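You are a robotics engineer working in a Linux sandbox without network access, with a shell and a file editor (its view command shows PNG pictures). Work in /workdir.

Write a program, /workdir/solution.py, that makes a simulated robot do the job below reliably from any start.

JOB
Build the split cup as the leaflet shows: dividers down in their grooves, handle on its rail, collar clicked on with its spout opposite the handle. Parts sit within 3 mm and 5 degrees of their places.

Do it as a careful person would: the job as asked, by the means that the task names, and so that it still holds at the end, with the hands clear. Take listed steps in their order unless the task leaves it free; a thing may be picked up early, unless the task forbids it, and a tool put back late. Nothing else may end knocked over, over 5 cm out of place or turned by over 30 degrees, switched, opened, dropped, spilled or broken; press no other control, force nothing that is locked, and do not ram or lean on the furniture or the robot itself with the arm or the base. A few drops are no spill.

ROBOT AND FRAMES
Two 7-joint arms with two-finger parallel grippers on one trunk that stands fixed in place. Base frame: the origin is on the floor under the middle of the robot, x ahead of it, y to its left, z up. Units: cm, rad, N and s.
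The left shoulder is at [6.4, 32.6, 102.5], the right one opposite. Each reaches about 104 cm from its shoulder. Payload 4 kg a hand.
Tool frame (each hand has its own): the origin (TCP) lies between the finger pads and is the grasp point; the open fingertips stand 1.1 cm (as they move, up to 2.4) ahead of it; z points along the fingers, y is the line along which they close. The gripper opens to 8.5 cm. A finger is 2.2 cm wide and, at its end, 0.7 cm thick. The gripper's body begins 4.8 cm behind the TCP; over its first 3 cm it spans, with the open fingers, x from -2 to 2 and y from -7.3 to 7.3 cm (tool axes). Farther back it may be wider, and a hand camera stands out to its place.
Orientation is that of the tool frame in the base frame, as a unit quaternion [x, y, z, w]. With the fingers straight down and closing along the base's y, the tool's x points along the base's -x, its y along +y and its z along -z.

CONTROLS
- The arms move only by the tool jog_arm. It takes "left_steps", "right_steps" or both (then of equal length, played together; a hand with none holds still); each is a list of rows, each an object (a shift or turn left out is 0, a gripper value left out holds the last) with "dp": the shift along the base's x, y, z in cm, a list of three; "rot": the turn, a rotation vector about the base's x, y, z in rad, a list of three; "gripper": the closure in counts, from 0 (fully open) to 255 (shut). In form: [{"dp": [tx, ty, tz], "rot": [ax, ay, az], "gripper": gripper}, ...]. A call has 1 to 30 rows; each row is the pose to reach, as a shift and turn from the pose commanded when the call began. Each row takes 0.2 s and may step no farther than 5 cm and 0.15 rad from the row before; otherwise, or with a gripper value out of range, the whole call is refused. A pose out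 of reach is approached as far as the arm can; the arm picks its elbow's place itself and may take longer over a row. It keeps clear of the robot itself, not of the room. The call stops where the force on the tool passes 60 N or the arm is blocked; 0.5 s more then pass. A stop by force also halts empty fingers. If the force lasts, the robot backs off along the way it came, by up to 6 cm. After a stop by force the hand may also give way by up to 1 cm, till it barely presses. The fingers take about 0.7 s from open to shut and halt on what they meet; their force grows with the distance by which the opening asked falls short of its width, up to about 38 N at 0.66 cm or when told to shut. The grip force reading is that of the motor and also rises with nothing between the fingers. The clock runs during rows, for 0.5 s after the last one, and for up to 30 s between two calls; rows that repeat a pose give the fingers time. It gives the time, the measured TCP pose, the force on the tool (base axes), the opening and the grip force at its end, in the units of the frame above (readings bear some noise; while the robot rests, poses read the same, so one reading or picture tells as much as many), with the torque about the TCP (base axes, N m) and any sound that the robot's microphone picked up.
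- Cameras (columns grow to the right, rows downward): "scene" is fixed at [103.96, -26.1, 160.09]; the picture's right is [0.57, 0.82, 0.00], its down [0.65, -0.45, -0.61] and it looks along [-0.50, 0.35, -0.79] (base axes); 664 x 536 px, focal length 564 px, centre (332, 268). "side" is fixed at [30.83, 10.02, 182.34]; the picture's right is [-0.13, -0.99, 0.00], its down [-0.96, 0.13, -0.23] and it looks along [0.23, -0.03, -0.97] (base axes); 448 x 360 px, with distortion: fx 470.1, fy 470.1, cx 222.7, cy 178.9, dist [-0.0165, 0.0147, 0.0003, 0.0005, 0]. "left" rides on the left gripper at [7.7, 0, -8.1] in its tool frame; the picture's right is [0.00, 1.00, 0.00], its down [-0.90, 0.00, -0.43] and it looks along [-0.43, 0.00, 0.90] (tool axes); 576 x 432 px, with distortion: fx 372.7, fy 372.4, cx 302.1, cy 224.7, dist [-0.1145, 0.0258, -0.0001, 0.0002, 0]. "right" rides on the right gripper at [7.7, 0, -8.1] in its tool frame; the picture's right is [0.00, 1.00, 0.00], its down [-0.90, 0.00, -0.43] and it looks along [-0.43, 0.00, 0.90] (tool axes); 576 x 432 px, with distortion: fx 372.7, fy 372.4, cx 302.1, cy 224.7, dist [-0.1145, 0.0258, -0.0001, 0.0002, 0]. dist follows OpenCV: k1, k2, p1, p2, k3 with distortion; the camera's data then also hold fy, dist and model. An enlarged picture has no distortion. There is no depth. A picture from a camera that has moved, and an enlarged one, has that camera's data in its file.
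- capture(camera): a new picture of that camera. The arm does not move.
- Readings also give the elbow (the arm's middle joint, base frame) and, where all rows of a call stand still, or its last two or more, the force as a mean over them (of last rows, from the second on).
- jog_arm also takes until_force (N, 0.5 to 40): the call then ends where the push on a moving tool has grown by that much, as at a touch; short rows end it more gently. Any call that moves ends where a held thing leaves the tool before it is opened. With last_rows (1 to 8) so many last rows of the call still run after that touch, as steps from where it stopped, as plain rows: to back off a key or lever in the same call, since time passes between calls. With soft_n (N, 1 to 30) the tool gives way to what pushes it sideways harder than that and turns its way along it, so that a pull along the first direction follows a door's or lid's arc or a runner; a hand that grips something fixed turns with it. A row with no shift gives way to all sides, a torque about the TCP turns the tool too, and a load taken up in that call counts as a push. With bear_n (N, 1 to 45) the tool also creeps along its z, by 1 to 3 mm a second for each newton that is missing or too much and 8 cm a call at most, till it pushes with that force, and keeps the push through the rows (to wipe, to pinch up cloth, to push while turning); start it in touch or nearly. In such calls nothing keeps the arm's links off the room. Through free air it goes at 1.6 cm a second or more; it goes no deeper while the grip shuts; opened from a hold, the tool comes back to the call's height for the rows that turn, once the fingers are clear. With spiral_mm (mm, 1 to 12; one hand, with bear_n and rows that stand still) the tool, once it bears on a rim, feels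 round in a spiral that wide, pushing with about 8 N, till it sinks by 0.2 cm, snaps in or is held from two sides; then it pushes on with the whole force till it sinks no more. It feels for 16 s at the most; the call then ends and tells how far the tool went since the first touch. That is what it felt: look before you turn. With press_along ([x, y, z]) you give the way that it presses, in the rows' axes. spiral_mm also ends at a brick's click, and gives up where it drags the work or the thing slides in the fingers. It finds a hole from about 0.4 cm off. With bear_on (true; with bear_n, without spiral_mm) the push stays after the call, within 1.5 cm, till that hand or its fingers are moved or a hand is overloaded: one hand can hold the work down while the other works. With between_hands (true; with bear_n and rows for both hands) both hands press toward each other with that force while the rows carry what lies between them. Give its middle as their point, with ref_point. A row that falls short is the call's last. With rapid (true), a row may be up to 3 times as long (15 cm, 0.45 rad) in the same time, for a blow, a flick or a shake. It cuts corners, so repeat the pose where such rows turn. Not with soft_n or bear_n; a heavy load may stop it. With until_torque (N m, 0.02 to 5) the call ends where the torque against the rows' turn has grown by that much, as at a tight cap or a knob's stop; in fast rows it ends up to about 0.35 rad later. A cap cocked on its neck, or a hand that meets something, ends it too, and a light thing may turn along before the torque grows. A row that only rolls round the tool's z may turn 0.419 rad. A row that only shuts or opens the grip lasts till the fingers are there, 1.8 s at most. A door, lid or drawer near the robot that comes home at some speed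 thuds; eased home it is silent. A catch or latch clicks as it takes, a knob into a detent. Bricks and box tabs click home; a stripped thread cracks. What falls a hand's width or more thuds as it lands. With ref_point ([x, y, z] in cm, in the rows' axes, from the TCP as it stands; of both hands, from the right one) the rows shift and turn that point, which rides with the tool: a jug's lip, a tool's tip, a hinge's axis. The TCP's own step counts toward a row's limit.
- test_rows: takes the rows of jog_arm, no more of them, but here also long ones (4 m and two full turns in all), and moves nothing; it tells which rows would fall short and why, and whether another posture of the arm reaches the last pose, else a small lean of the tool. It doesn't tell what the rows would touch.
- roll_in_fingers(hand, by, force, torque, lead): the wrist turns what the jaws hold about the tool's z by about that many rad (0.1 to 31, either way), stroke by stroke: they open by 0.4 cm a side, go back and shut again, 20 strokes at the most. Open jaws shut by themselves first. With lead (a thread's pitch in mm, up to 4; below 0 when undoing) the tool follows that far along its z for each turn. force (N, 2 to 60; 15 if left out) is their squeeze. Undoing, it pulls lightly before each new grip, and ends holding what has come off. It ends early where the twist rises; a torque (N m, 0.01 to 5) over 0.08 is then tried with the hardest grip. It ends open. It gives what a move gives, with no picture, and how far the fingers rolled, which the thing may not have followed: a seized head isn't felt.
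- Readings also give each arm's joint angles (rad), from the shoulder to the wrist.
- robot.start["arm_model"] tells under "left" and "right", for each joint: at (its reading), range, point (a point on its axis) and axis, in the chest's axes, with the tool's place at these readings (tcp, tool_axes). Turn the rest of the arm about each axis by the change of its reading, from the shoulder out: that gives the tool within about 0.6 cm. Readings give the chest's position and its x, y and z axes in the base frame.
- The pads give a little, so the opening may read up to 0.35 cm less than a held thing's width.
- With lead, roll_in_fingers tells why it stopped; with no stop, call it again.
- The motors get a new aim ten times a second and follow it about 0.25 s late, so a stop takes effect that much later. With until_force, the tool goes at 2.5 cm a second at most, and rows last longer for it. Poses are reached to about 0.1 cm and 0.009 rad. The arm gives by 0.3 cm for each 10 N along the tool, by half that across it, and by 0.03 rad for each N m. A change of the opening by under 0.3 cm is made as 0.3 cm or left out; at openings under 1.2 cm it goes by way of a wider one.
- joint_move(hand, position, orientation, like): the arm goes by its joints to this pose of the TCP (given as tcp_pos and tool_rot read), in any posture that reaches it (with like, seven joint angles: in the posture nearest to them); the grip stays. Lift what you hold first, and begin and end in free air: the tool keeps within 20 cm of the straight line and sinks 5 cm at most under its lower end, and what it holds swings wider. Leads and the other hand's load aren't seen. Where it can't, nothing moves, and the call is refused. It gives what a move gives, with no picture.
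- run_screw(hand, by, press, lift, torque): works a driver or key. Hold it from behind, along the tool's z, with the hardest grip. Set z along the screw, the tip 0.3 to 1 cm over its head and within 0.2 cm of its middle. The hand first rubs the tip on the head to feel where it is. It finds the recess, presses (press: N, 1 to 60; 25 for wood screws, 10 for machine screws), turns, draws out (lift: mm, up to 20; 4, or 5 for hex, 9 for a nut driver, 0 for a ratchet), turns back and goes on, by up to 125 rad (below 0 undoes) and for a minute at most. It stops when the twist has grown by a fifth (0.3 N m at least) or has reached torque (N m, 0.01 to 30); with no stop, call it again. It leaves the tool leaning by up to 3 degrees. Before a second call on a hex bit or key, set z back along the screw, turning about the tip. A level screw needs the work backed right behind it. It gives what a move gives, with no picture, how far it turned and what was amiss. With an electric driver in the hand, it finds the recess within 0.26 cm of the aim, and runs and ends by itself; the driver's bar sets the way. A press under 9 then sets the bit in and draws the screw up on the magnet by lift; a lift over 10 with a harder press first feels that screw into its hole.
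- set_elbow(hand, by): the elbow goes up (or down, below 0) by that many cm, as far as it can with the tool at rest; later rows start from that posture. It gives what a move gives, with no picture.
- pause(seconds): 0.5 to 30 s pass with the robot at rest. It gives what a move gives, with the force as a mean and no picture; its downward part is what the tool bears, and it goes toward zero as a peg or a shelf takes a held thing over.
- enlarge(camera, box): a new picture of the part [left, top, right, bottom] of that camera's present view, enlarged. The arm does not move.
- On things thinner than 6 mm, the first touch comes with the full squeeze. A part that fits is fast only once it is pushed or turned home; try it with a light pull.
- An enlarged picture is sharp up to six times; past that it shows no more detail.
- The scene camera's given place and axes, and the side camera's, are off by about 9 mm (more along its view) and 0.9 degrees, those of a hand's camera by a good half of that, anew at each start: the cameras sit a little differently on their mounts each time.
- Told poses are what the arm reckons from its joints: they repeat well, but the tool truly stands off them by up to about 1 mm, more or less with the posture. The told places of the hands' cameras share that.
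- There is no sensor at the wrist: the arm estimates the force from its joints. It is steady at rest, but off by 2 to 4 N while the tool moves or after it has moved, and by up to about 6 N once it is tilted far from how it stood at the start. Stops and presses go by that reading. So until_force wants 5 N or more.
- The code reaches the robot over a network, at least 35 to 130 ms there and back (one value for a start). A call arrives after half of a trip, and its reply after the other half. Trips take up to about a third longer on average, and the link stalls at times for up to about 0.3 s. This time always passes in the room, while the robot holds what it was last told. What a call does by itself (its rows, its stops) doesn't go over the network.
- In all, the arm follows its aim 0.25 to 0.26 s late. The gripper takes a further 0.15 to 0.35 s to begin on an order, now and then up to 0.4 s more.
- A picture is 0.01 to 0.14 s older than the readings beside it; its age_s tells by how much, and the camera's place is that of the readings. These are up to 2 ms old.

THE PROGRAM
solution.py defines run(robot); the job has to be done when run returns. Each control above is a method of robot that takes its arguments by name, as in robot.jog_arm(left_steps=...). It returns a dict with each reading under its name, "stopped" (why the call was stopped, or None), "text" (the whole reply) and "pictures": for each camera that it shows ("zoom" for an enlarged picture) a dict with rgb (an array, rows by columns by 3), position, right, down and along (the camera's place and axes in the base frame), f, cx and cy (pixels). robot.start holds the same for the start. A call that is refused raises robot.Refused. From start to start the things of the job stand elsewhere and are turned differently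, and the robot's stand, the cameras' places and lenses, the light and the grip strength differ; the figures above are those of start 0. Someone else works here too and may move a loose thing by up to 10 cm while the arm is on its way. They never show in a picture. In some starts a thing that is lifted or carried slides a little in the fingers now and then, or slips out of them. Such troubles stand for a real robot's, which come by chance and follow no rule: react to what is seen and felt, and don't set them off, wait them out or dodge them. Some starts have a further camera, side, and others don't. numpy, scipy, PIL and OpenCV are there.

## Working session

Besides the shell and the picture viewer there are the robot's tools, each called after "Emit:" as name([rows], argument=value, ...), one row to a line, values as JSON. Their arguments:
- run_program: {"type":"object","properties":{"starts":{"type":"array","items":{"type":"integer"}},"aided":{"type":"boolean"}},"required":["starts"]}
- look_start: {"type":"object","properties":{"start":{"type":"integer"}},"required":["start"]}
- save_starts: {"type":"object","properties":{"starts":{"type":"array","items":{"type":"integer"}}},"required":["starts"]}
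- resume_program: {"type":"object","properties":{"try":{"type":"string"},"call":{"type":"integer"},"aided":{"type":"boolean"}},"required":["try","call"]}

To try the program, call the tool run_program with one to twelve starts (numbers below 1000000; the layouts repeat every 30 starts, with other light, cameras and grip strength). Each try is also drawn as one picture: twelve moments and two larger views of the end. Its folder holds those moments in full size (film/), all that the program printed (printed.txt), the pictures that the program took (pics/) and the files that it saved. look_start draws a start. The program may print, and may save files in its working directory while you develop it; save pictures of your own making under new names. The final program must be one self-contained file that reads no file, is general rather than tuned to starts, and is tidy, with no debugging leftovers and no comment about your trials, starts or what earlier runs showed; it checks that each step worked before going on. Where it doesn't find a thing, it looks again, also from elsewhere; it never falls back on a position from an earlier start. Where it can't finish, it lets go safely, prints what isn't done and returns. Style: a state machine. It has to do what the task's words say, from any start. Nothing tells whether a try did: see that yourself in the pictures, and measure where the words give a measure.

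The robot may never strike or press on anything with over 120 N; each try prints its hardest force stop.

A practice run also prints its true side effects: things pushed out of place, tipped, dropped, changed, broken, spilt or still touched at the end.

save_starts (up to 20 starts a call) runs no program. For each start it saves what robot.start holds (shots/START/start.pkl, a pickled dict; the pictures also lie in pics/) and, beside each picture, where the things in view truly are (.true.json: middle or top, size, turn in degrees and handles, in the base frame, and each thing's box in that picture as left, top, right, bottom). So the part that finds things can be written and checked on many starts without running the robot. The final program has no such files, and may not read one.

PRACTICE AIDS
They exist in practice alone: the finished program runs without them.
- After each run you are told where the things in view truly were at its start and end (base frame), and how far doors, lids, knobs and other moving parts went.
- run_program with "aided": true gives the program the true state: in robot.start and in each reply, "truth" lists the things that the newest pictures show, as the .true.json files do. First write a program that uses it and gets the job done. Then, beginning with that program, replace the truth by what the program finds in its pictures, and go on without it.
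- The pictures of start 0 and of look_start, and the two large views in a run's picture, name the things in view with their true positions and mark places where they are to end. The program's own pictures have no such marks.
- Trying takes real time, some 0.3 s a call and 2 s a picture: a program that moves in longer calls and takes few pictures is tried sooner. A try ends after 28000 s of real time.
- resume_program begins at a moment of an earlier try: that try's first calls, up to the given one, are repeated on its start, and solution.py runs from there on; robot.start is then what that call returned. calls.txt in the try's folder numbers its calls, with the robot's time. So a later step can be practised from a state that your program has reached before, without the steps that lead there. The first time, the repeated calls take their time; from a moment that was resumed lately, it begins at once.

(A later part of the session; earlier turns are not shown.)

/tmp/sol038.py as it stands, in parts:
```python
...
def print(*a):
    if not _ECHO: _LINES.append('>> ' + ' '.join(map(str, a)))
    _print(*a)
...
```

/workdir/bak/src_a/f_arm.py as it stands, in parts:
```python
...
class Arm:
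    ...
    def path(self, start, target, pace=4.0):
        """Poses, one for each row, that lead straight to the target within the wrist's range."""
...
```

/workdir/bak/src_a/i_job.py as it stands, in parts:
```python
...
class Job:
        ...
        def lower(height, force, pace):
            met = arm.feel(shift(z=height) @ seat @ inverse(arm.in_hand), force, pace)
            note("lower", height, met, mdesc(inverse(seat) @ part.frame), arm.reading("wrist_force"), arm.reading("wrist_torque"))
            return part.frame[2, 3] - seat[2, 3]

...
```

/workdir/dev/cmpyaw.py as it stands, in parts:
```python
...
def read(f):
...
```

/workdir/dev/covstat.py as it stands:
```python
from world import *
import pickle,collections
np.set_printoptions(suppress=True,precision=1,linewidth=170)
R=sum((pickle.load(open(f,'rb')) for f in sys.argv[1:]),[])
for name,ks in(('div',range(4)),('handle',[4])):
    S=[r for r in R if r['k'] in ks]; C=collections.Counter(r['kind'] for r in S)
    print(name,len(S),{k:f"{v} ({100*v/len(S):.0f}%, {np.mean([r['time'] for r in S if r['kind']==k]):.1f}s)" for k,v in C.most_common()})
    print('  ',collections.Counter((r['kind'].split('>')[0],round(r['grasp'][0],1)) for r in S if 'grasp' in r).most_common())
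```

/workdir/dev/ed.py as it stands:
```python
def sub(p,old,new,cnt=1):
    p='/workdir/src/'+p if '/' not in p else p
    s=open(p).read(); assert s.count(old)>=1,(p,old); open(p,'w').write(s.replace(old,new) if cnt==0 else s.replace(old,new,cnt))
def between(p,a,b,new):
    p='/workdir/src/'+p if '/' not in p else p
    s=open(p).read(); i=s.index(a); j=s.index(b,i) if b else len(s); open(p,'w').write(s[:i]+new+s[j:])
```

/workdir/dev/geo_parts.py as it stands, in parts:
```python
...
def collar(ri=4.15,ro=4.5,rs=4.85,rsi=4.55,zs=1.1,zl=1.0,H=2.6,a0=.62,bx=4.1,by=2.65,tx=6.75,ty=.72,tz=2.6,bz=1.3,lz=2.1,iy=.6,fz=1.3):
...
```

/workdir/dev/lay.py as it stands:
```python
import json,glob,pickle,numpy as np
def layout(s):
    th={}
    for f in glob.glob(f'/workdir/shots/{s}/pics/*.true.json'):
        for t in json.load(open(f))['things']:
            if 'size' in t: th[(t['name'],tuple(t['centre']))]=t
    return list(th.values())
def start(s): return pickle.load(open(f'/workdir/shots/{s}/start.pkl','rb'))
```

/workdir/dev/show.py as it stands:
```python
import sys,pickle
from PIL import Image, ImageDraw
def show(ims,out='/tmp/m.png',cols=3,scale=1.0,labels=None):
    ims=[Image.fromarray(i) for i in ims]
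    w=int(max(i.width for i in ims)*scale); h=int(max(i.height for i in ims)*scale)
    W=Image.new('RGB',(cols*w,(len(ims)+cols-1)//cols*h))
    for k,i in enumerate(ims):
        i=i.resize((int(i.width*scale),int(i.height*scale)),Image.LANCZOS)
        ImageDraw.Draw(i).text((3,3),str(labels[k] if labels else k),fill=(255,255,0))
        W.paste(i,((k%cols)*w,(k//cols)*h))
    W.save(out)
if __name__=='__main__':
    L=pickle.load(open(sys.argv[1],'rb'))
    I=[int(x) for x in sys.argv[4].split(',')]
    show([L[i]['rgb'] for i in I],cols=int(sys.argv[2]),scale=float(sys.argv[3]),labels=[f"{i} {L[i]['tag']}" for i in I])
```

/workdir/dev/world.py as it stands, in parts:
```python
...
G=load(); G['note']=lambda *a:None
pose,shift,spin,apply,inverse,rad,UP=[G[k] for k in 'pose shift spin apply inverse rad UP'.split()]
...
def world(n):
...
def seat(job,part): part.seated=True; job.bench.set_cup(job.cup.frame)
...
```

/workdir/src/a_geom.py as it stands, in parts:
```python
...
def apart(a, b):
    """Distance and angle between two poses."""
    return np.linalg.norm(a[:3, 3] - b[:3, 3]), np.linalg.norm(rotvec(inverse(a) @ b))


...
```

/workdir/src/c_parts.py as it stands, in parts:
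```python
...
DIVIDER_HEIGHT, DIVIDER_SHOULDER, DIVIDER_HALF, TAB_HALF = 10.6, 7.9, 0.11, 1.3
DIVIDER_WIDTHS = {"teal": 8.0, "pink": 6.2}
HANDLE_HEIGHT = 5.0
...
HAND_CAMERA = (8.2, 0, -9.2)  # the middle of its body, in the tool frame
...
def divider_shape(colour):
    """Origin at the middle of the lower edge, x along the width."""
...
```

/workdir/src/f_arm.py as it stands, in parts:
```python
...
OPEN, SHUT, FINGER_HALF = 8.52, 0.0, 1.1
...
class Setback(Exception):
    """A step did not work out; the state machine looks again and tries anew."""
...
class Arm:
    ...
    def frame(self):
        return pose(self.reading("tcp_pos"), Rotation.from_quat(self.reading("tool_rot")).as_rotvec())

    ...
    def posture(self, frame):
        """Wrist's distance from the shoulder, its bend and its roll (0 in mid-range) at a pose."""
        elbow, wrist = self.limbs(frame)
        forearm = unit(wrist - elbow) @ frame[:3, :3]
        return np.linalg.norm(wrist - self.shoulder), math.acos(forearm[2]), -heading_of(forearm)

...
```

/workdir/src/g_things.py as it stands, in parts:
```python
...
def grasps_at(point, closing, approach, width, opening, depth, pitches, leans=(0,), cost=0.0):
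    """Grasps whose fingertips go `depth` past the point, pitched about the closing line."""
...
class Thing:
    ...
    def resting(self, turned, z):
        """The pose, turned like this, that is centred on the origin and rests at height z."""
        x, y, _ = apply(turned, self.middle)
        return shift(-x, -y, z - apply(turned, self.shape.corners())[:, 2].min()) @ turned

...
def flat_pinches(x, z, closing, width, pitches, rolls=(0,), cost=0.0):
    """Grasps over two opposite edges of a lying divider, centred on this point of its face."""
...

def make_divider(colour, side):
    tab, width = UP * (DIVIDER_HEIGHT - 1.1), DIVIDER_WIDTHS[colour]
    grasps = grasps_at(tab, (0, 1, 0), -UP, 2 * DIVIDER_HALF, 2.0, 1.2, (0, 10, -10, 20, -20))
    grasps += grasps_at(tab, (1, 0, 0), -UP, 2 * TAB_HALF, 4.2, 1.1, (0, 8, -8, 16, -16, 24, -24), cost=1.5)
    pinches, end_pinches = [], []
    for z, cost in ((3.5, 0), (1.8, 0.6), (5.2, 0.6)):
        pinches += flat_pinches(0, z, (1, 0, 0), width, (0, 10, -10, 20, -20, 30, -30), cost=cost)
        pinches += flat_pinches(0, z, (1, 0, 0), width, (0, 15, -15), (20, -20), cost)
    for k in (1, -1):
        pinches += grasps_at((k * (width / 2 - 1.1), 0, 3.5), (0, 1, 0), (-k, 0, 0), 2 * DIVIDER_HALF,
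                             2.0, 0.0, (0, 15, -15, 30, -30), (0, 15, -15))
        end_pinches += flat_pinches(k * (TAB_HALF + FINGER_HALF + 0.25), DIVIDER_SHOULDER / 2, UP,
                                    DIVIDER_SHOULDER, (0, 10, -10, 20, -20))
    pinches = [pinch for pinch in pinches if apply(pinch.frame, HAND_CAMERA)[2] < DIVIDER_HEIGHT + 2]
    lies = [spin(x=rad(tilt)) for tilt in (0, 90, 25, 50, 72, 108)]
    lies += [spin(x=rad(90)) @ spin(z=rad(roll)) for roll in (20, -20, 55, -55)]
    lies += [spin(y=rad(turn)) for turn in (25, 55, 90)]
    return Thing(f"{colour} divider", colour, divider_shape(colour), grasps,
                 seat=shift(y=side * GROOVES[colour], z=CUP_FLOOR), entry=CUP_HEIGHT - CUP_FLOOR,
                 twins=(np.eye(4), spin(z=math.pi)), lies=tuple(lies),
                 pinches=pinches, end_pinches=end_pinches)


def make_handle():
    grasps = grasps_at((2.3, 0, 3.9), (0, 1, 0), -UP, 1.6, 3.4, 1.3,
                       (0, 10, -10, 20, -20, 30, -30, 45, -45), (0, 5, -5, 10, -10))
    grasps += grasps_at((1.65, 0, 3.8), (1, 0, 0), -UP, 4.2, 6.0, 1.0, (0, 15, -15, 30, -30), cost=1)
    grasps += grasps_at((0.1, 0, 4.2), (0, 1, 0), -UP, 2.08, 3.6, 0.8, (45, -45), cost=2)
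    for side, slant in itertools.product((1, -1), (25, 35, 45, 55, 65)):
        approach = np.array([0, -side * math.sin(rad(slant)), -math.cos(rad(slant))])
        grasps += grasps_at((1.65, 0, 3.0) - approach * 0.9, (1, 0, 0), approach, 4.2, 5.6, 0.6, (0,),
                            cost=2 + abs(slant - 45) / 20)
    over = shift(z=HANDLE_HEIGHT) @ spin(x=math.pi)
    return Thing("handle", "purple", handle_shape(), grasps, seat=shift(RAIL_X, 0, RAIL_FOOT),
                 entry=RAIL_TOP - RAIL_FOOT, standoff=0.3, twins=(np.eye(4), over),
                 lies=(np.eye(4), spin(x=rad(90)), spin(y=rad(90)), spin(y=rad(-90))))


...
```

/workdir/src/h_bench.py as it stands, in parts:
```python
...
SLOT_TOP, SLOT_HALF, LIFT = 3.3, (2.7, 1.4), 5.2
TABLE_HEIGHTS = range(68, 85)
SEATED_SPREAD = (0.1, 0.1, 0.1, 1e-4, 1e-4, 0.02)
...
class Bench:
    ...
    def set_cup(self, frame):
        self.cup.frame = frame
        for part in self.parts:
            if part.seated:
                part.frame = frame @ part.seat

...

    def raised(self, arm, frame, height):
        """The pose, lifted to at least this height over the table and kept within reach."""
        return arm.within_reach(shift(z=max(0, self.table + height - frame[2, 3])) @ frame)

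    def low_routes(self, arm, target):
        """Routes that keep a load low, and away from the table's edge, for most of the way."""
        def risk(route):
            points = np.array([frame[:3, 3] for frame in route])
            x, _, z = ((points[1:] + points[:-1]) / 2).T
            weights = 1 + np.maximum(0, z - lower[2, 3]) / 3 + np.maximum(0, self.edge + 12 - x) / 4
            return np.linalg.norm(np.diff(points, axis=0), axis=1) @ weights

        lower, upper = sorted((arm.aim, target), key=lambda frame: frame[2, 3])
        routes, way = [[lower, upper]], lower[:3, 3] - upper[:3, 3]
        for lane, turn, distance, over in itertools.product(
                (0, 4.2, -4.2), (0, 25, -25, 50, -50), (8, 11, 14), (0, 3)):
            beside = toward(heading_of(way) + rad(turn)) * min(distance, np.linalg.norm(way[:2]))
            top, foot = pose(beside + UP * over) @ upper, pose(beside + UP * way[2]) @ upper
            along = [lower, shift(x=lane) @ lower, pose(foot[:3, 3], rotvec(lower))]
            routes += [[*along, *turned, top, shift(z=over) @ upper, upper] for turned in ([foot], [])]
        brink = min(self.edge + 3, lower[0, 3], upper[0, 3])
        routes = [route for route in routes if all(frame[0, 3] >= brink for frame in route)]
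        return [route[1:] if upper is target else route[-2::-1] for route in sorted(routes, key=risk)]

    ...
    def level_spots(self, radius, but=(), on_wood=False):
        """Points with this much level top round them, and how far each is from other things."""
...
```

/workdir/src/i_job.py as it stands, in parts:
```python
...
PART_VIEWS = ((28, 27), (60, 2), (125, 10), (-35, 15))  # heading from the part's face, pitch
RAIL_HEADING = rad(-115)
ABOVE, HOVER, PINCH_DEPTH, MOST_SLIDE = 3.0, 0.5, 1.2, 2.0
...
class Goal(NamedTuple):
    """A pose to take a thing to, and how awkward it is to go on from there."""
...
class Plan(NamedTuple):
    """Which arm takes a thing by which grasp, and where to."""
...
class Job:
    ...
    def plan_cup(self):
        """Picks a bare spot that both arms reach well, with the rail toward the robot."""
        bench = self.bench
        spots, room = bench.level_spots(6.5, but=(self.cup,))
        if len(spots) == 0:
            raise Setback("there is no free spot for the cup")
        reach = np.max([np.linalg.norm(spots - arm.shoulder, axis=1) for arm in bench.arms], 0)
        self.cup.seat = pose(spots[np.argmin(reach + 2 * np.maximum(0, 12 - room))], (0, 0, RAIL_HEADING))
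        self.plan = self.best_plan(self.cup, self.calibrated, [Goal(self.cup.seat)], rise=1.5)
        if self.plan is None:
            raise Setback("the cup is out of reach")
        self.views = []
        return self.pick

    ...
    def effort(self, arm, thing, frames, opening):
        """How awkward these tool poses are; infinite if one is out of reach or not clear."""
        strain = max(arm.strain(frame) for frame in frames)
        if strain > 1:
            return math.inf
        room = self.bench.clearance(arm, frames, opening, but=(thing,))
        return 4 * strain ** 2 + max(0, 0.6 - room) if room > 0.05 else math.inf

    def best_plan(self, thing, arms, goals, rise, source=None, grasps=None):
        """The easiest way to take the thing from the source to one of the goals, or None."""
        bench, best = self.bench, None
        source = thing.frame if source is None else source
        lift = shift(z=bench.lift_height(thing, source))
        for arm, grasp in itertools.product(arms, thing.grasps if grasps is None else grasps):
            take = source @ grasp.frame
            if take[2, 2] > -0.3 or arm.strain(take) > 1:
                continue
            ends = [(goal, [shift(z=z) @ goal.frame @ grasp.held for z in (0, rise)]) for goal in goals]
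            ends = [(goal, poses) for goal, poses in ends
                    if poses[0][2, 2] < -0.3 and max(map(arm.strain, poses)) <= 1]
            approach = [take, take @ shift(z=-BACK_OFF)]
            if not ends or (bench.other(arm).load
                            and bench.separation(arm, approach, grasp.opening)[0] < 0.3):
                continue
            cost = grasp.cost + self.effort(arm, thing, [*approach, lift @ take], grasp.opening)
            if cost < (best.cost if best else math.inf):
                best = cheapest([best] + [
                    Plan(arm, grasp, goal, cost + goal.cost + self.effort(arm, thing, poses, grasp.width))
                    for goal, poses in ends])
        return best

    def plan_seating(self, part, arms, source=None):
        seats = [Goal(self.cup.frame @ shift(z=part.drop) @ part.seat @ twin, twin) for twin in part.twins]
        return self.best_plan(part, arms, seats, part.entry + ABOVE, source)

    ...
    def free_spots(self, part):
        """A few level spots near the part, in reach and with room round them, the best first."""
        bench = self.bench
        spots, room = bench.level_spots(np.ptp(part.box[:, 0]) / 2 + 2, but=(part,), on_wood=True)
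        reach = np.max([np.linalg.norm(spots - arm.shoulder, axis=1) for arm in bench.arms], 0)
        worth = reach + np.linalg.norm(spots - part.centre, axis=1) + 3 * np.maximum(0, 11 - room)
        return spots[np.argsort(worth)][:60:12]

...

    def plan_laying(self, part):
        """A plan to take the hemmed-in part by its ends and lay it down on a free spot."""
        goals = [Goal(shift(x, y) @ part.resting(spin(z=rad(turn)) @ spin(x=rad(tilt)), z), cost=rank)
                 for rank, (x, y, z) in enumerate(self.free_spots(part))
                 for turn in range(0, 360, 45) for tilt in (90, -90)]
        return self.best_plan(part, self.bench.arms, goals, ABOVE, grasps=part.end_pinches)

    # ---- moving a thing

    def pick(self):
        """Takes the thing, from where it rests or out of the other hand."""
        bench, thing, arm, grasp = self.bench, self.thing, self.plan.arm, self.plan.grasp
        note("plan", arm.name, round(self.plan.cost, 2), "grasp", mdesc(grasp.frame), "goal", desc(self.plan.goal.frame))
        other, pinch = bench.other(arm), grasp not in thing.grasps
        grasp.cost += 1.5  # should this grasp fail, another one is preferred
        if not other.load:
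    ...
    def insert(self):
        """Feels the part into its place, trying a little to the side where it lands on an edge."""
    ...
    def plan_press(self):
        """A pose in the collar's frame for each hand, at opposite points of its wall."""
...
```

```bash
cd /workdir && python3 - <<'E'
import sys; sys.path.insert(0,'dev')
from ed import *
sub('i_job.py','''        for arm, grasp in itertools.product(arms, thing.grasps if grasps is None else grasps):
            take = source @ grasp.frame
''','''        grasps = sorted(thing.grasps if grasps is None else grasps, key=lambda grasp: grasp.cost)
        for grasp, arm in itertools.product(grasps, arms):
            if best and best.cost <= grasp.cost + min(goal.cost for goal in goals):
                break
            take = source @ grasp.frame
''')
E
cat > dev/cupx.py <<'E'
from world import *
for n in map(int,sys.argv[1:]):
    job=world(n); b=job.bench; fr=[p.frame for p in b.parts]; c0=job.cup.frame
    for dx in (0,2,4) if b.edge>50 else (4,):
        for p,f in zip(b.parts,fr): p.frame,p.seated=f,False
        b.set_cup(shift(x=dx)@c0); out=f"{n:2d} edge {b.edge:.0f} cup +{job.cup.frame[0,3]-b.edge:4.1f} y {job.cup.frame[1,3]:2.0f} reach {max(math.dist(job.cup.frame[:3,3],a.shoulder) for a in b.arms):.0f}|"
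        for p in b.parts:
            pl=job.plan_seating(p,b.arms); out+=f" {pl.arm.name[0]}{pl.cost:.1f} w{pl.grasp.width:.1f}|" if pl else ' NONE|'; seat(job,p)
        L=[]; G['note']=lambda *a:L.append(a)
        try: job.plan_press(); out+=f' press {min(L[-1][1])}'
        except G['Setback']: out+=' NOPRESS'
        print(out,flush=True)
E
cd dev; time (python3 cupx.py $(seq 0 14) > /tmp/ph/x0 & python3 cupx.py $(seq 15 29) > /tmp/ph/x1; wait); cat /tmp/ph/x0 /tmp/ph/x1 | sort -k3,3 -s
```

```text
10 edge 44 cup +11.0 y -3 reach 67| l0.0 w0.2| l0.3 w0.2| l0.4 w0.2| l0.4 w0.2| r0.0 w1.6| r0.5 w0.9| press 0.6
14 edge 44 cup +11.0 y  6 reach 68| l0.0 w0.2| l0.3 w0.2| l0.4 w0.2| l0.4 w0.2| r0.0 w1.6| r0.5 w0.9| press 0.6
18 edge 44 cup +11.0 y -1 reach 66| l0.0 w0.2| l0.3 w0.2| l0.4 w0.2| l0.4 w0.2| r0.1 w1.6| NONE| press 0.6
24 edge 44 cup +11.0 y  4 reach 67| l0.0 w0.2| l0.3 w0.2| l0.4 w0.2| l0.4 w0.2| r0.0 w1.6| l0.5 w0.9| press 0.6
27 edge 44 cup +11.0 y 11 reach 71| l0.0 w0.2| l0.3 w0.2| l0.4 w0.2| l0.4 w0.2| l0.0 w1.6| r0.5 w0.9| press 0.6
 0 edge 49 cup +11.0 y  7 reach 72| l0.0 w0.2| l0.3 w0.2| l0.4 w0.2| l0.4 w0.2| r0.0 w1.6| r1.2 w0.9| press 0.6
 1 edge 49 cup +11.0 y  2 reach 70| l0.0 w0.2| l0.3 w0.2| l1.2 w0.2| l0.4 w0.2| r0.1 w1.6| r0.5 w0.9| press 0.6
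 4 edge 49 cup +11.0 y  9 reach 74| l0.0 w0.2| l0.3 w0.2| l0.4 w0.2| l0.4 w0.2| l0.0 w1.6| r0.5 w0.9| press 0.6
 6 edge 49 cup +11.0 y 13 reach 76| l0.0 w0.2| l0.3 w0.2| l0.4 w0.2| l0.4 w0.2| r0.0 w1.6| r0.7 w0.9| press 1.0
 9 edge 49 cup +11.0 y -4 reach 71| r0.2 w0.2| l0.6 w0.2| l1.9 w2.6| l0.4 w0.2| r0.0 w1.6| r0.5 w0.9| press 0.6
15 edge 49 cup +11.0 y 18 reach 79| l0.0 w0.2| l0.3 w0.2| l0.4 w0.2| l0.4 w0.2| l0.0 w1.6| r1.5 w0.9| press 1.0
16 edge 49 cup +11.0 y  0 reach 69| l0.2 w0.2| l0.3 w0.2| l1.7 w0.2| l0.4 w0.2| r0.0 w1.6| r0.5 w0.9| press 0.6
19 edge 49 cup +11.0 y  1 reach 69| l0.2 w0.2| l0.3 w0.2| l1.6 w0.2| l0.4 w0.2| NONE| r0.5 w0.9| press 0.6
20 edge 49 cup +11.0 y  7 reach 73| l0.0 w0.2| l0.3 w0.2| l0.4 w0.2| l0.4 w0.2| l0.0 w1.6| r0.5 w0.9| press 0.6
23 edge 49 cup +11.0 y 12 reach 75| l0.0 w0.2| l0.3 w0.2| l0.4 w0.2| l0.4 w0.2| l0.0 w1.6| r0.6 w0.9| press 0.7
25 edge 49 cup +11.0 y 16 reach 78| l0.0 w0.2| l0.3 w0.2| l0.4 w0.2| l0.4 w0.2| l0.0 w1.6| l0.5 w0.9| press 1.0
 2 edge 54 cup + 7.0 y 19 reach 81| l0.0 w0.2| l0.3 w0.2| l0.4 w0.2| l0.4 w0.2| l0.0 w1.6| r1.7 w0.9| press 1.0
 2 edge 54 cup + 9.0 y 19 reach 82| l0.0 w0.2| l0.3 w0.2| l0.4 w0.2| l0.4 w0.2| l0.0 w1.6| r1.8 w0.9| press 1.6
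 2 edge 54 cup +11.0 y 19 reach 83| l0.0 w0.2| l0.3 w0.2| l0.4 w0.2| l0.4 w0.2| l0.0 w1.6| r2.3 w0.9| press 2.4
 3 edge 54 cup + 7.0 y -1 reach 70| l1.1 w0.2| l0.5 w0.2| l1.9 w2.6| l0.5 w0.2| r0.0 w1.6| r0.5 w0.9| press 0.6
 3 edge 54 cup + 9.0 y -1 reach 72| r1.2 w0.2| l1.4 w0.2| l2.3 w2.6| l0.7 w0.2| r0.0 w1.6| r0.5 w0.9| press 0.6
 3 edge 54 cup +11.0 y -1 reach 73| r1.2 w0.2| l1.8 w2.6| l2.6 w2.6| l1.6 w0.2| r0.0 w1.6| r0.5 w0.9| press 0.7
 7 edge 54 cup + 7.0 y -1 reach 70| l1.2 w0.2| l0.5 w0.2| l1.9 w2.6| l0.7 w0.2| r0.0 w1.6| r0.5 w0.9| press 0.6
 7 edge 54 cup + 9.0 y -1 reach 72| l1.7 w2.6| l1.5 w0.2| l2.4 w2.6| l0.7 w0.2| r0.0 w1.6| r0.5 w0.9| press 0.6
 7 edge 54 cup +11.0 y -1 reach 74| l2.1 w2.6| l1.8 w2.6| l2.6 w2.6| l1.7 w0.2| r0.0 w1.6| r0.5 w0.9| press 0.7
 8 edge 54 cup + 7.0 y  8 reach 74| l0.0 w0.2| l0.3 w0.2| l0.4 w0.2| l0.4 w0.2| r0.0 w1.6| r0.5 w0.9| press 0.6
 8 edge 54 cup + 9.0 y  8 reach 75| l0.0 w0.2| l0.3 w0.2| l0.6 w0.2| l0.4 w0.2| r0.0 w1.6| r0.7 w0.9| press 1.0
 8 edge 54 cup +11.0 y  8 reach 77| l0.3 w0.2| l0.3 w0.2| l1.9 w2.6| l0.4 w0.2| r0.0 w1.6| r0.7 w0.9| press 1.0
11 edge 54 cup + 7.0 y  6 reach 73| l0.0 w0.2| l0.3 w0.2| l0.4 w0.2| l0.4 w0.2| r0.0 w1.6| r0.5 w0.9| press 0.6
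11 edge 54 cup + 9.0 y  6 reach 74| l0.0 w0.2| l0.3 w0.2| l1.1 w0.2| l0.4 w0.2| r0.0 w1.6| r0.5 w0.9| press 0.7
11 edge 54 cup +11.0 y  6 reach 76| l0.8 w0.2| l0.3 w0.2| l1.9 w2.6| l0.4 w0.2| r0.0 w1.6| r0.7 w0.9| press 1.0
12 edge 54 cup + 7.0 y  0 reach 70| l0.9 w0.2| l0.4 w0.2| l1.9 w2.6| l0.7 w0.2| NONE| r0.5 w0.9| press 0.6
12 edge 54 cup + 9.0 y  0 reach 72| l1.7 w2.6| l1.2 w0.2| l2.1 w2.6| l0.7 w0.2| NONE| r0.5 w0.9| press 0.6
12 edge 54 cup +11.0 y  0 reach 73| l1.9 w2.6| l1.8 w2.6| l2.6 w2.6| l1.4 w0.2| NONE| r0.5 w0.9| press 0.7
13 edge 54 cup + 7.0 y  5 reach 72| l0.0 w0.2| l0.3 w0.2| l0.9 w0.2| l0.5 w0.2| r0.0 w1.6| r0.5 w0.9| press 0.6
13 edge 54 cup + 9.0 y  5 reach 74| l0.5 w0.2| l0.3 w0.2| l1.9 w2.6| l0.5 w0.2| r0.0 w1.6| r0.5 w0.9| press 0.7
13 edge 54 cup +11.0 y  5 reach 75| l1.7 w2.6| l0.8 w0.2| l2.0 w2.6| l0.5 w0.2| r0.0 w1.6| r0.7 w0.9| press 1.0
17 edge 54 cup + 7.0 y  2 reach 71| l0.0 w0.2| l0.3 w0.2| l1.1 w0.2| l0.4 w0.2| r0.0 w1.6| r0.5 w0.9| press 0.6
17 edge 54 cup + 9.0 y  2 reach 72| l0.8 w0.2| l0.3 w0.2| l1.9 w2.6| l0.4 w0.2| r0.0 w1.6| r0.5 w0.9| press 0.6
17 edge 54 cup +11.0 y  2 reach 74| l1.7 w2.6| l1.1 w0.2| l2.0 w2.6| l0.4 w0.2| r0.0 w1.6| r0.5 w0.9| press 1.0
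22 edge 54 cup + 7.0 y 14 reach 77| l0.0 w0.2| l0.5 w0.2| l0.4 w0.2| l0.4 w0.2| l1.4 w1.6| l0.7 w0.9| press 1.0
22 edge 54 cup + 9.0 y 14 reach 79| l0.0 w0.2| l0.5 w0.2| l0.4 w0.2| l0.4 w0.2| l1.4 w1.6| l0.7 w0.9| press 1.0
22 edge 54 cup +11.0 y 14 reach 80| l0.0 w0.2| l0.5 w0.2| l0.8 w0.2| l0.4 w0.2| l1.4 w1.6| l0.7 w0.9| press 1.1
26 edge 54 cup + 7.0 y  0 reach 70| l0.3 w0.2| l0.3 w0.2| l1.9 w0.2| l0.4 w0.2| r0.0 w1.6| r0.5 w0.9| press 0.6
26 edge 54 cup + 9.0 y  0 reach 71| l1.6 w0.2| l0.6 w0.2| l1.9 w2.6| l0.4 w0.2| r0.0 w1.6| r0.5 w0.9| press 0.6
26 edge 54 cup +11.0 y  0 reach 73| l1.7 w2.6| l1.8 w2.6| l2.6 w2.6| l0.7 w0.2| r0.0 w1.6| r0.5 w0.9| press 0.7
28 edge 54 cup + 7.0 y 13 reach 77| l0.0 w0.2| l0.4 w0.2| l0.4 w0.2| l0.4 w0.2| l0.2 w1.6| r0.7 w0.9| press 1.0
28 edge 54 cup + 9.0 y 13 reach 78| l0.0 w0.2| l0.4 w0.2| l0.4 w0.2| l0.4 w0.2| l0.2 w1.6| r1.0 w0.9| press 1.0
28 edge 54 cup +11.0 y 13 reach 80| l0.0 w0.2| l0.4 w0.2| l1.2 w0.2| l0.4 w0.2| l0.2 w1.6| r1.4 w0.9| press 1.1
 5 edge 59 cup + 7.0 y 15 reach 82| l0.1 w0.2| l2.3 w2.6| l1.3 w0.2| l2.0 w2.6| l1.0 w1.6| r1.7 w0.9| press 1.9
 5 edge 59 cup + 9.0 y 15 reach 83| l1.0 w0.2| l2.3 w2.6| l1.9 w2.6| l2.0 w2.6| l1.0 w1.6| r2.1 w0.9| press 2.4
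 5 edge 59 cup +11.0 y 15 reach 84| l1.7 w2.6| l2.3 w2.6| l2.5 w2.6| l2.0 w2.6| r1.0 w1.6| r2.9 w0.9| press 2.4
21 edge 59 cup + 7.0 y  7 reach 77| l1.7 w2.6| l2.0 w2.6| l2.0 w2.6| l2.5 w2.6| r0.0 w1.6| r0.7 w0.9| press 1.0
21 edge 59 cup + 9.0 y  7 reach 79| l1.8 w2.6| l2.0 w2.6| l2.6 w2.6| l2.5 w2.6| r0.2 w1.6| r1.1 w0.9| press 1.1
21 edge 59 cup +11.0 y  7 reach 80| l2.1 w2.6| l2.2 w2.6| l2.6 w2.6| l2.5 w2.6| r0.2 w1.6| r1.4 w0.9| press 2.4
29 edge 59 cup + 7.0 y  0 reach 74| l2.1 w2.6| l1.8 w2.6| l2.6 w2.6| l2.0 w2.6| r0.0 w1.6| r0.5 w0.9| press 1.0
29 edge 59 cup + 9.0 y  0 reach 76| l2.1 w2.6| l2.3 w2.6| l2.6 w2.6| l2.1 w2.6| r0.0 w1.6| r0.7 w0.9| press 1.0
29 edge 59 cup +11.0 y  0 reach 77| l2.3 w2.6| l2.3 w2.6| l3.8 w2.6| l2.5 w2.6| r0.1 w1.6| r0.7 w0.9| press 1.1
real	0m13.777s
user	0m25.550s
sys	0m0.142s
```

```bash
cd /workdir && diff -r src bak/src_k; cd dev; python3 - <<'E'
from world import *
job=world(18); b=job.bench
print([t for t in layout(18) if 'collar' in t['name']]); print(b.collar.frame)
for p in b.parts[:5]: seat(job,p)
import glob,re
for f in glob.glob('/workdir/runs/0[23]*start[14]8/notes.txt')+glob.glob('/workdir/runs/0[23]*start78/notes.txt'):
    t=open(f).read(); print(f,re.findall(r'loose collar.*\n.*\n.*',t)[:1])
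E
```

```text
diff -r src/i_job.py bak/src_k/i_job.py
336,339c336
<         grasps = sorted(thing.grasps if grasps is None else grasps, key=lambda grasp: grasp.cost)
<         for grasp, arm in itertools.product(grasps, arms):
<             if best and best.cost <= grasp.cost + min(goal.cost for goal in goals):
<                 break
---
>         for arm, grasp in itertools.product(arms, thing.grasps if grasps is None else grasps):
[{'name': 'grey spout collar', 'centre': [64.9, -31.3, 78.2], 'size': [11.6, 9.7, 2.6], 'yaw': -1.0, 'tilt': 0, 'foot_top_z': [76.9, 79.5]}]
[[ -1.    -0.02   0.    65.87]
 [  0.02  -1.     0.   -31.32]
 [  0.     0.     1.    76.86]
 [  0.     0.     0.     1.  ]]
/workdir/runs/026_start18/notes.txt ['loose collar [(0.93)] [ 65.9  -31.31  76.9 ] yaw 179.2 tilt 0.2 <off [0.03 0.01 0.02] 0.2 true tilt 0>\n[310] STATE pick collar t 394.7\n[310] plan right 2.16 grasp t [2.2  3.81 2.99] r [ 46.59 173.87   0.  ] goal [ 55.01 -21.    76.86] yaw 0.0 tilt 0.0']
```

```bash
cd /workdir && python3 - <<'E'
import sys; sys.path.insert(0,'dev')
from ed import *
between('h_bench.py','        def risk(route):','        lower, upper = sorted','''        def risk(route):
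            total = 0
            for a, b in itertools.pairwise(route):
                points, (distance, angle) = np.linspace(a[:3, 3], b[:3, 3], 5), apart(a, b)
                weights = 1 + np.maximum(0, points[:, 2] - lower[2, 3]) / 3 + self.brink(points)
                total += max(distance, 8 * angle) * weights.mean()
            return total

''')
sub('h_bench.py','''        brink = min(self.edge + 3, lower[0, 3], upper[0, 3])
        routes = [route for route in routes if all(frame[0, 3] >= brink for frame in route)]
''','''        nearest = min(self.edge + 3, lower[0, 3], upper[0, 3])
        routes = [route for route in routes if all(frame[0, 3] >= nearest for frame in route)]
''')
sub('h_bench.py','''    def raised(self''','''    def brink(self, points):
        """A penalty for each point from which a falling part might go over the table's edge."""
        return (np.maximum(0, self.edge + SAFE_DEPTH - points[:, 0]) / 2.5) ** 2

    def raised(self''')
sub('h_bench.py','''TABLE_HEIGHTS =''','''SAFE_DEPTH = 12.5  # how far from the table's edge a falling part stays on the table
TABLE_HEIGHTS =''')
between('i_job.py','        """Picks a bare spot that both','        self.plan = self.best_plan(self.cup','''        """Picks a bare spot that both arms reach well, with the rail toward the robot."""
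        bench = self.bench
        spots, room = bench.level_spots(6.5, but=(self.cup,))
        if len(spots) == 0:
            raise Setback("there is no free spot for the cup")
        awkward = bench.reach(spots) + 1.3 * bench.brink(spots) + 2 * np.maximum(0, 12 - room)
        awkward += np.maximum(0, spots[:, 0] - FARTHEST_CUP)
        self.cup.seat = pose(spots[awkward.argmin()], (0, 0, RAIL_HEADING))
''')
sub('i_job.py','RAIL_HEADING = rad(-115)','RAIL_HEADING, FARTHEST_CUP = rad(-115), 67.5')
sub('i_job.py','''        reach = np.max([np.linalg.norm(spots - arm.shoulder, axis=1) for arm in bench.arms], 0)
        worth = reach + np.linalg.norm(spots - part.centre, axis=1) + 3 * np.maximum(0, 11 - room)
        return spots[np.argsort(worth)][:60:12]
''','''        awkward = bench.reach(spots) + 2 * bench.brink(spots) + 3 * np.maximum(0, 11 - room)
        awkward += np.linalg.norm(spots - part.centre, axis=1)
        return spots[awkward.argsort()][:60:12]
''')
sub('h_bench.py','''    def brink(self''','''    def reach(self, points):
        """How far each point is from the farther shoulder."""
        return cdist(points, [arm.shoulder for arm in self.arms]).max(1)

    def brink(self''')
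E
cd dev; time (python3 world.py $(seq 0 14) > /tmp/ph/x0 & python3 world.py $(seq 15 29) > /tmp/ph/x1; wait); cat /tmp/ph/x0 /tmp/ph/x1 | sort -k3,3 -s
```

```text
10 edge 44 cup +11.0 y -2 0.0| l0.0 w0.2 n14 x9| l0.3 w0.2 n22 x13| l0.4 w0.2 n26 x12| l0.4 w0.2 n14 x13| r0.0 w1.6 n17 x10| r0.5 w0.9 n30 x15|
14 edge 44 cup +10.0 y 6 0.0| l0.0 w0.2 n20 x13| l0.3 w0.2 n25 x12| l0.4 w0.2 n25 x14| l0.4 w0.2 n17 x12| r0.0 w1.6 n16 x13| r0.5 w0.9 n41 x14|
18 edge 44 cup +11.0 y -1 0.0| l0.0 w0.2 n15 x10| l0.3 w0.2 n24 x12| l0.4 w0.2 n23 x14| l0.4 w0.2 n16 x13| r0.1 w1.6 n37 x11| NONE|
24 edge 44 cup +11.0 y 4 0.0| l0.0 w0.2 n13 x10| l0.3 w0.2 n23 x12| l0.4 w0.2 n26 x11| l0.4 w0.2 n14 x13| r0.0 w1.6 n13 x16| l0.5 w0.9 n31 x13|
27 edge 44 cup +10.0 y 12 0.0| l0.0 w0.2 n17 x11| l0.3 w0.2 n24 x11| l0.4 w0.2 n28 x11| l0.4 w0.2 n16 x12| l0.0 w1.6 n6 x11| r0.5 w0.9 n25 x16|
 0 edge 49 cup +10.0 y 7 0.0| l0.0 w0.2 n21 x13| l0.3 w0.2 n27 x12| l0.4 w0.2 n26 x14| l0.4 w0.2 n14 x12| r0.0 w1.6 n21 x11| r1.2 w0.9 n57 x9|
 1 edge 49 cup +9.0 y 3 0.0| l0.0 w0.2 n21 x12| l0.3 w0.2 n26 x11| l0.4 w0.2 n29 x14| l0.4 w0.2 n18 x12| r0.1 w1.6 n21 x13| r0.5 w0.9 n39 x14|
 4 edge 49 cup +10.0 y 9 0.0| l0.0 w0.2 n19 x12| l0.3 w0.2 n25 x11| l0.4 w0.2 n23 x14| l0.4 w0.2 n16 x12| l0.0 w1.6 n23 x14| r0.5 w0.9 n44 x14|
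 6 edge 49 cup +11.0 y 13 0.0| l0.0 w0.2 n14 x10| l0.3 w0.2 n23 x13| l0.4 w0.2 n26 x12| l0.4 w0.2 n15 x11| r0.0 w1.6 n15 x9| r0.7 w0.9 n32 x13|
 9 edge 49 cup +10.0 y -4 0.0| r0.2 w0.2 n15 x9| l0.4 w0.2 n22 x12| l1.9 w2.6 n26 x11| l0.4 w0.2 n14 x10| r0.0 w1.6 n8 x8| r0.5 w0.9 n42 x15|
15 edge 49 cup +11.0 y 16 0.0| l0.0 w0.2 n15 x10| l0.3 w0.2 n23 x13| l0.4 w0.2 n28 x12| l0.4 w0.2 n14 x13| l0.0 w1.6 n10 x6| r0.9 w0.9 n34 x8|
16 edge 49 cup +10.0 y 0 0.0| l0.0 w0.2 n18 x9| l0.3 w0.2 n23 x12| l1.0 w0.2 n56 x11| l0.4 w0.2 n15 x12| r0.0 w1.6 n20 x15| r0.5 w0.9 n47 x15|
19 edge 49 cup +8.0 y 2 0.0| l0.0 w0.2 n18 x11| l0.3 w0.2 n17 x12| l0.4 w0.2 n25 x13| l0.4 w0.2 n20 x13| NONE| r0.5 w0.9 n32 x11|
20 edge 49 cup +10.0 y 5 0.0| l0.0 w0.2 n20 x12| l0.3 w0.2 n26 x11| l0.4 w0.2 n26 x14| l0.4 w0.2 n13 x12| l0.0 w1.6 n21 x10| r0.5 w0.9 n38 x14|
23 edge 49 cup +12.0 y 12 0.0| l0.0 w0.2 n13 x10| l0.3 w0.2 n22 x13| l0.4 w0.2 n26 x12| l0.4 w0.2 n14 x14| l0.0 w1.6 n39 x11| l0.7 w0.9 n25 x14|
25 edge 49 cup +10.0 y 15 0.0| l0.0 w0.2 n20 x13| l0.3 w0.2 n17 x12| l0.4 w0.2 n27 x14| l0.4 w0.2 n17 x12| l0.0 w1.6 n21 x13| l0.5 w0.9 n33 x14|
 2 edge 54 cup +11.0 y 17 0.0| l0.0 w0.2 n19 x13| l0.3 w0.2 n24 x12| l0.4 w0.2 n23 x14| l0.4 w0.2 n16 x13| l0.0 w1.6 n6 x7| r1.8 w0.9 n25 x13|
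 3 edge 54 cup +10.0 y 0 0.4| r1.2 w0.2 n14 x9| l1.8 w2.6 n22 x12| l2.6 w2.6 n26 x11| l0.8 w0.2 n14 x12| r0.0 w1.6 n33 x12| r0.5 w0.9 n35 x15|
 7 edge 54 cup +10.0 y -1 0.9| l1.8 w2.6 n18 x12| l1.8 w2.6 n23 x12| l2.6 w2.6 n23 x14| l1.0 w0.2 n15 x12| r0.0 w1.6 n22 x14| r0.5 w0.9 n26 x13|
 8 edge 54 cup +10.0 y 9 0.0| l0.0 w0.2 n15 x9| l0.3 w0.2 n23 x12| l0.9 w0.2 n27 x11| l0.4 w0.2 n15 x12| r0.0 w1.6 n31 x15| r0.7 w0.9 n30 x15|
11 edge 54 cup +11.0 y 5 0.5| l1.2 w0.2 n21 x13| l0.4 w0.2 n26 x12| l1.9 w2.6 n26 x14| l0.4 w0.2 n13 x12| r0.0 w1.6 n24 x12| r0.6 w0.9 n30 x12|
12 edge 54 cup +10.0 y 0 0.4| l1.7 w2.6 n20 x13| l1.8 w2.6 n25 x12| l2.6 w2.6 n26 x15| l0.8 w0.2 n17 x12| NONE| r0.5 w0.9 n28 x16|
13 edge 54 cup +11.0 y 4 0.4| l1.7 w2.6 n14 x10| l1.2 w0.2 n23 x12| l2.1 w2.6 n26 x12| l0.5 w0.2 n14 x13| r0.0 w1.6 n6 x7| r0.5 w0.9 n31 x15|
17 edge 54 cup +10.0 y 2 0.4| l1.6 w0.2 n49 x13| l0.5 w0.2 n27 x12| l1.9 w2.6 n26 x14| l0.4 w0.2 n19 x12| r0.0 w1.6 n16 x13| r0.5 w0.9 n30 x13|
22 edge 54 cup +10.0 y 14 0.0| l0.0 w0.2 n19 x13| l0.5 w0.2 n25 x12| l0.4 w0.2 n25 x14| l0.4 w0.2 n17 x13| l1.4 w1.6 n31 x13| l0.7 w0.9 n26 x14|
26 edge 54 cup +9.0 y 1 0.9| l1.1 w0.2 n46 x12| l0.4 w0.2 n24 x11| l1.9 w2.6 n25 x14| l0.4 w0.2 n20 x13| r0.0 w1.6 n20 x14| r0.5 w0.9 n32 x13|
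28 edge 54 cup +10.0 y 15 0.0| l0.0 w0.2 n18 x13| l0.4 w0.2 n24 x12| l0.5 w0.2 n25 x15| l0.4 w0.2 n16 x13| l0.2 w1.6 n22 x15| l1.5 w0.9 n30 x15|
 5 edge 59 cup +8.0 y 15 0.0| l0.4 w0.2 n18 x11| l2.3 w2.6 n23 x11| l1.9 w2.6 n22 x13| l2.0 w2.6 n20 x13| l1.0 w1.6 n15 x13| r1.8 w0.9 n27 x14|
21 edge 59 cup +9.0 y 7 0.1| l1.8 w2.6 n16 x12| l2.0 w2.6 n23 x12| l2.6 w2.6 n23 x14| l2.5 w2.6 n16 x10| r0.2 w1.6 n13 x10| r1.1 w0.9 n26 x14|
29 edge 59 cup +9.0 y 0 0.4| l2.1 w2.6 n20 x12| l2.3 w2.6 n25 x11| l2.6 w2.6 n25 x13| l2.1 w2.6 n17 x11| r0.0 w1.6 n39 x13| r0.7 w0.9 n30 x14|
real	2m36.594s
user	4m58.097s
sys	0m0.419s
```

```bash
cd /workdir && python3 - <<'E'
import sys; sys.path.insert(0,'dev')
from ed import *
sub('i_job.py','''                    Plan(arm, grasp, goal, cost + goal.cost + self.effort(arm, thing, poses, grasp.width))
                    for goal, poses in ends])
''','''                    Plan(arm, grasp, goal, cost + goal.cost + self.effort(arm, thing, poses, grasp.width)
                         + 0.3 * abs(arm.posture(take)[2] - arm.posture(poses[0])[2]))
                    for goal, poses in ends])
''')
E
cd dev; (timeout 570 python3 phys.py /tmp/ph/b0.pkl $(seq 0 2 29) & timeout 570 python3 phys.py /tmp/ph/b1.pkl $(seq 1 2 29); wait) | sort -n; python3 phstat.py /tmp/ph/b?.pkl
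```

```text
0 cup +10.0: 0/30 0/30 0/30 0/30 0/30 14 s
1 cup +9.0: 0/30 0/30 0/30 1/30 0/30 15 s
2 cup +11.0: 0/30 0/30 0/30 0/30 0/30 14 s
3 cup +10.0: 3/30 0/30 1/30 0/30 1/30 19 s
4 cup +10.0: 0/30 0/30 0/30 0/30 1/30 15 s
5 cup +8.0: 0/30 0/30 0/30 0/30 2/30 18 s
6 cup +11.0: 0/30 0/30 0/30 1/30 0/30 19 s
7 cup +10.0: 0/30 0/30 0/30 0/30 0/30 14 s
8 cup +10.0: 4/30 0/30 1/30 1/30 0/30 19 s
9 cup +10.0: 3/30 0/30 1/30 2/30 0/30 21 s
10 cup +11.0: 1/30 0/30 0/30 0/30 2/30 17 s
11 cup +11.0: 0/30 0/30 0/30 0/30 0/30 14 s
12 cup +10.0: 0/30 0/30 0/30 0/30 11 s
13 cup +11.0: 4/30 0/30 0/30 0/30 1/30 17 s
14 cup +10.0: 0/30 0/30 0/30 0/30 0/30 14 s
15 cup +11.0: 3/30 0/30 0/30 0/30 0/30 17 s
16 cup +10.0: 1/30 0/30 0/30 0/30 0/30 18 s
17 cup +10.0: 0/30 0/30 0/30 1/30 1/30 13 s
18 cup +11.0: 3/30 0/30 0/30 0/30 0/30 14 s
19 cup +8.0: 0/30 0/30 0/30 2/30 14 s
20 cup +10.0: 0/30 0/30 0/30 0/30 2/30 13 s
21 cup +9.0: 0/30 0/30 0/30 5/30 0/30 16 s
22 cup +10.0: 0/30 0/30 0/30 0/30 0/30 13 s
23 cup +12.0: 2/30 0/30 0/30 0/30 0/30 16 s
24 cup +11.0: 1/30 0/30 0/30 0/30 0/30 16 s
25 cup +10.0: 0/30 0/30 0/30 0/30 0/30 12 s
26 cup +9.0: 0/30 0/30 0/30 0/30 0/30 16 s
27 cup +10.0: 0/30 0/30 0/30 0/30 2/30 16 s
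28 cup +10.0: 0/30 0/30 0/30 0/30 0/30 12 s
29 cup +9.0: 0/30 0/30 0/30 0/30 0/30 14 s
div 3600 floor 0.011 weighted 0.009 rows 20.6 [0.028, 0.0, 0.003, 0.014]
 z 0 ['2:0/0', '3:0/0', '4:0/0', '5:0/0', '6:0/0', '7:1/15', '8:6/73', '9:0/101', '10:0/116', '11:0/410', '12:0/365', '13:0/266', '14:0/168']
 z 7.5 ['2:0/0', '3:0/0', '4:0/0', '5:2/9', '6:1/16', '7:2/63', '8:18/182', '9:6/237', '10:4/320', '11:1/350', '12:0/265', '13:0/201', '14:0/93']
 moved pct [ 2.6  3.8  5.4  7.   8.9 11.3] tilt [  30  317  526  699 1619  368]
handle 840 floor 0.014 weighted 0.012 rows 20.0 [0.014]
 z 0 ['2:0/0', '3:0/0', '4:0/4', '5:0/24', '6:1/12', '7:0/9', '8:0/15', '9:0/22', '10:0/44', '11:0/34', '12:0/60', '13:0/136', '14:0/84']
 z 7.5 ['2:0/0', '3:0/0', '4:0/0', '5:2/6', '6:0/17', '7:5/83', '8:3/68', '9:1/48', '10:0/27', '11:0/29', '12:0/28', '13:0/32', '14:0/18']
 moved pct [0.9 2.6 4.1 5.1 5.8 7.4] tilt [140  34  16  38 541  59]
```

```bash
cd /workdir && python3 - <<'E'
import sys; sys.path.insert(0,'dev')
from ed import *
sub('h_bench.py',"/ 3 + self.brink(points)","/ 3 + 2 * self.brink(points)")
between('g_things.py','def make_divider(','    lies = [spin(x=rad(tilt))','''def tab_grasps():
    """Grasps over the tab's faces or edges; in a tight spot, only its very end is taken."""
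    tab, thickness, across = UP * (DIVIDER_HEIGHT - 1.1), 2 * DIVIDER_HALF, 2 * TAB_HALF
    grasps = grasps_at(tab, (0, 1, 0), -UP, thickness, 2.0, 1.2, (0, 10, -10, 20, -20))
    grasps += grasps_at(tab, (1, 0, 0), -UP, across, 4.2, 1.1, (0, 8, -8, 16, -16, 24, -24), cost=1.5)
    for aside in (0, 0.7, -0.7):
        grasps += grasps_at(tab + (1.5 * aside, 0, 0), (0, 1, 0), -UP, thickness, 1.4, 0.3,
                            (0, 20, -20, 40, -40), (0, 10, -10), cost=4 + abs(aside))
        grasps += grasps_at(tab + (0, aside, 0), (1, 0, 0), -UP, across, 3.5, 0.3,
                            (0, 16, -16, 32, -32, 45, -45), (0, 10, -10), cost=5 + abs(aside))
    return grasps


def side_pinches(width):
    """Grasps of a fallen divider that leave its tab free for the other hand."""
    pinches = []
    for z, cost in ((3.5, 0), (1.8, 0.6), (5.2, 0.6)):
        pinches += flat_pinches(0, z, (1, 0, 0), width, (0, 10, -10, 20, -20, 30, -30), cost=cost)
        pinches += flat_pinches(0, z, (1, 0, 0), width, (0, 15, -15), (20, -20), cost)
        for k in (1, -1):
            pinches += grasps_at((k * (width / 2 - 1.1), 0, z), (0, 1, 0), (-k, 0, 0), 2 * DIVIDER_HALF,
                                 2.0, 0.0, (0, 15, -15, 30, -30), (0, 15, -15), cost)
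    return [pinch for pinch in pinches if apply(pinch.frame, HAND_CAMERA)[2] < DIVIDER_HEIGHT + 2]


def end_pinches(width):
    """Grasps of a fallen divider from its foot to a shoulder, or over its tab's edges."""
    pinches = flat_pinches(0, DIVIDER_HEIGHT - 1.1, (1, 0, 0), 2 * TAB_HALF, (0, 15, -15, 30, -30), cost=2)
    for k in (1, -1):
        pinches += flat_pinches(k * (TAB_HALF + FINGER_HALF + 0.25), DIVIDER_SHOULDER / 2, UP,
                                DIVIDER_SHOULDER, (0, 10, -10, 20, -20))
    return [pinch for pinch in pinches if abs(pinch.frame[0, 3]) < width / 2 - 0.3]


def make_divider(colour, side):
    width = DIVIDER_WIDTHS[colour]
''')
sub('g_things.py','divider_shape(colour), grasps,','divider_shape(colour), tab_grasps(),')
sub('g_things.py','pinches=pinches, end_pinches=end_pinches)','pinches=side_pinches(width), end_pinches=end_pinches(width))')
sub('g_things.py','''    over = shift(z=HANDLE_HEIGHT) @ spin(x=math.pi)
''','''    pitches, leans, ends = (0, 15, -15, 30, -30), (0, 10, -10, 20, -20), []
    for k in (1, -1):
        for x, z, closing, width in ((1.65, 2.5, (1, 0, 0), 4.2), (1.65, 2.5, UP, 4.9), (3.35, 2.5, (1, 0, 0), 0.9),
                                     (0.05, 2.5, (1, 0, 0), 1.0)):
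            ends += grasps_at((x, -0.35 * k, z), closing, (0, k, 0), width, width + 1.0, 0.4, pitches, leans)
        ends += grasps_at((1.65 - 1.4 * k, 0, 2.5), (0, 1, 0), (k, 0, 0), 1.84 + 0.24 * k, 3.4, 0.8, pitches, leans)
    over = shift(z=HANDLE_HEIGHT) @ spin(x=math.pi)
''')
sub('g_things.py','''spin(y=rad(90)), spin(y=rad(-90))))''','''spin(y=rad(90)), spin(y=rad(-90))), end_pinches=ends)''')
between('i_job.py','    def plan_laying(','    # ---- moving a thing','''    def plan_laying(self, part):
        """A plan to take the hemmed-in part out and lay it where it is easily picked up again."""
        arms, goals = self.bench.arms, []
        easy = [grasp for grasp in part.pinches if abs(grasp.frame[1, 2]) > 0.99] or part.grasps
        for (rank, (x, y, z)), turn, tilt in itertools.product(
                enumerate(self.free_spots(part)), range(0, 360, 45), (90, -90)):
            frame = shift(x, y) @ part.resting(spin(z=rad(turn)) @ spin(x=rad(tilt)), z)
            again = self.best_plan(part, arms, [Goal(frame)], 0, frame, easy)
            if again:
                goals.append(Goal(frame, cost=rank + again.cost))
        return self.best_plan(part, arms, goals, ABOVE, grasps=[*part.end_pinches, *part.pinches])

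''')
E
cd dev; (timeout 570 python3 cover.py /tmp/ph/c0.pkl 9 /tmp/ph/b0.pkl & timeout 570 python3 cover.py /tmp/ph/c1.pkl 9 /tmp/ph/b1.pkl; wait); python3 covstat.py /tmp/ph/c?.pkl
```

```text
div 397 {'hand_over': '183 (46%, 1.1s)', 'align': '149 (38%, 0.0s)', 'set_down>hand_over': '47 (12%, 2.5s)', 'NONE': '18 (5%, 1.7s)'}
   [(('hand_over', 6.2), 87), (('align', 0.2), 75), (('align', 2.6), 74), (('hand_over', 8.0), 73), (('set_down', 7.9), 42), (('hand_over', 0.2), 15), (('set_down', 2.6), 5), (('hand_over', 5.8), 5), (('hand_over', 7.5), 3)]
handle 89 {'set_down>align': '51 (57%, 0.7s)', 'align': '19 (21%, 0.0s)', 'set_down>set_down>align': '18 (20%, 4.9s)', 'NONE': '1 (1%, 4.0s)'}
   [(('set_down', 4.2), 43), (('align', 1.6), 19), (('set_down', 4.9), 17), (('set_down', 1.6), 5), (('set_down', 2.1), 3), (('set_down', 0.9), 1)]
```

```bash
cd /workdir/dev; python3 covdraw.py NONE div /tmp/ph/c?.pkl
```

```text
(no output)
```

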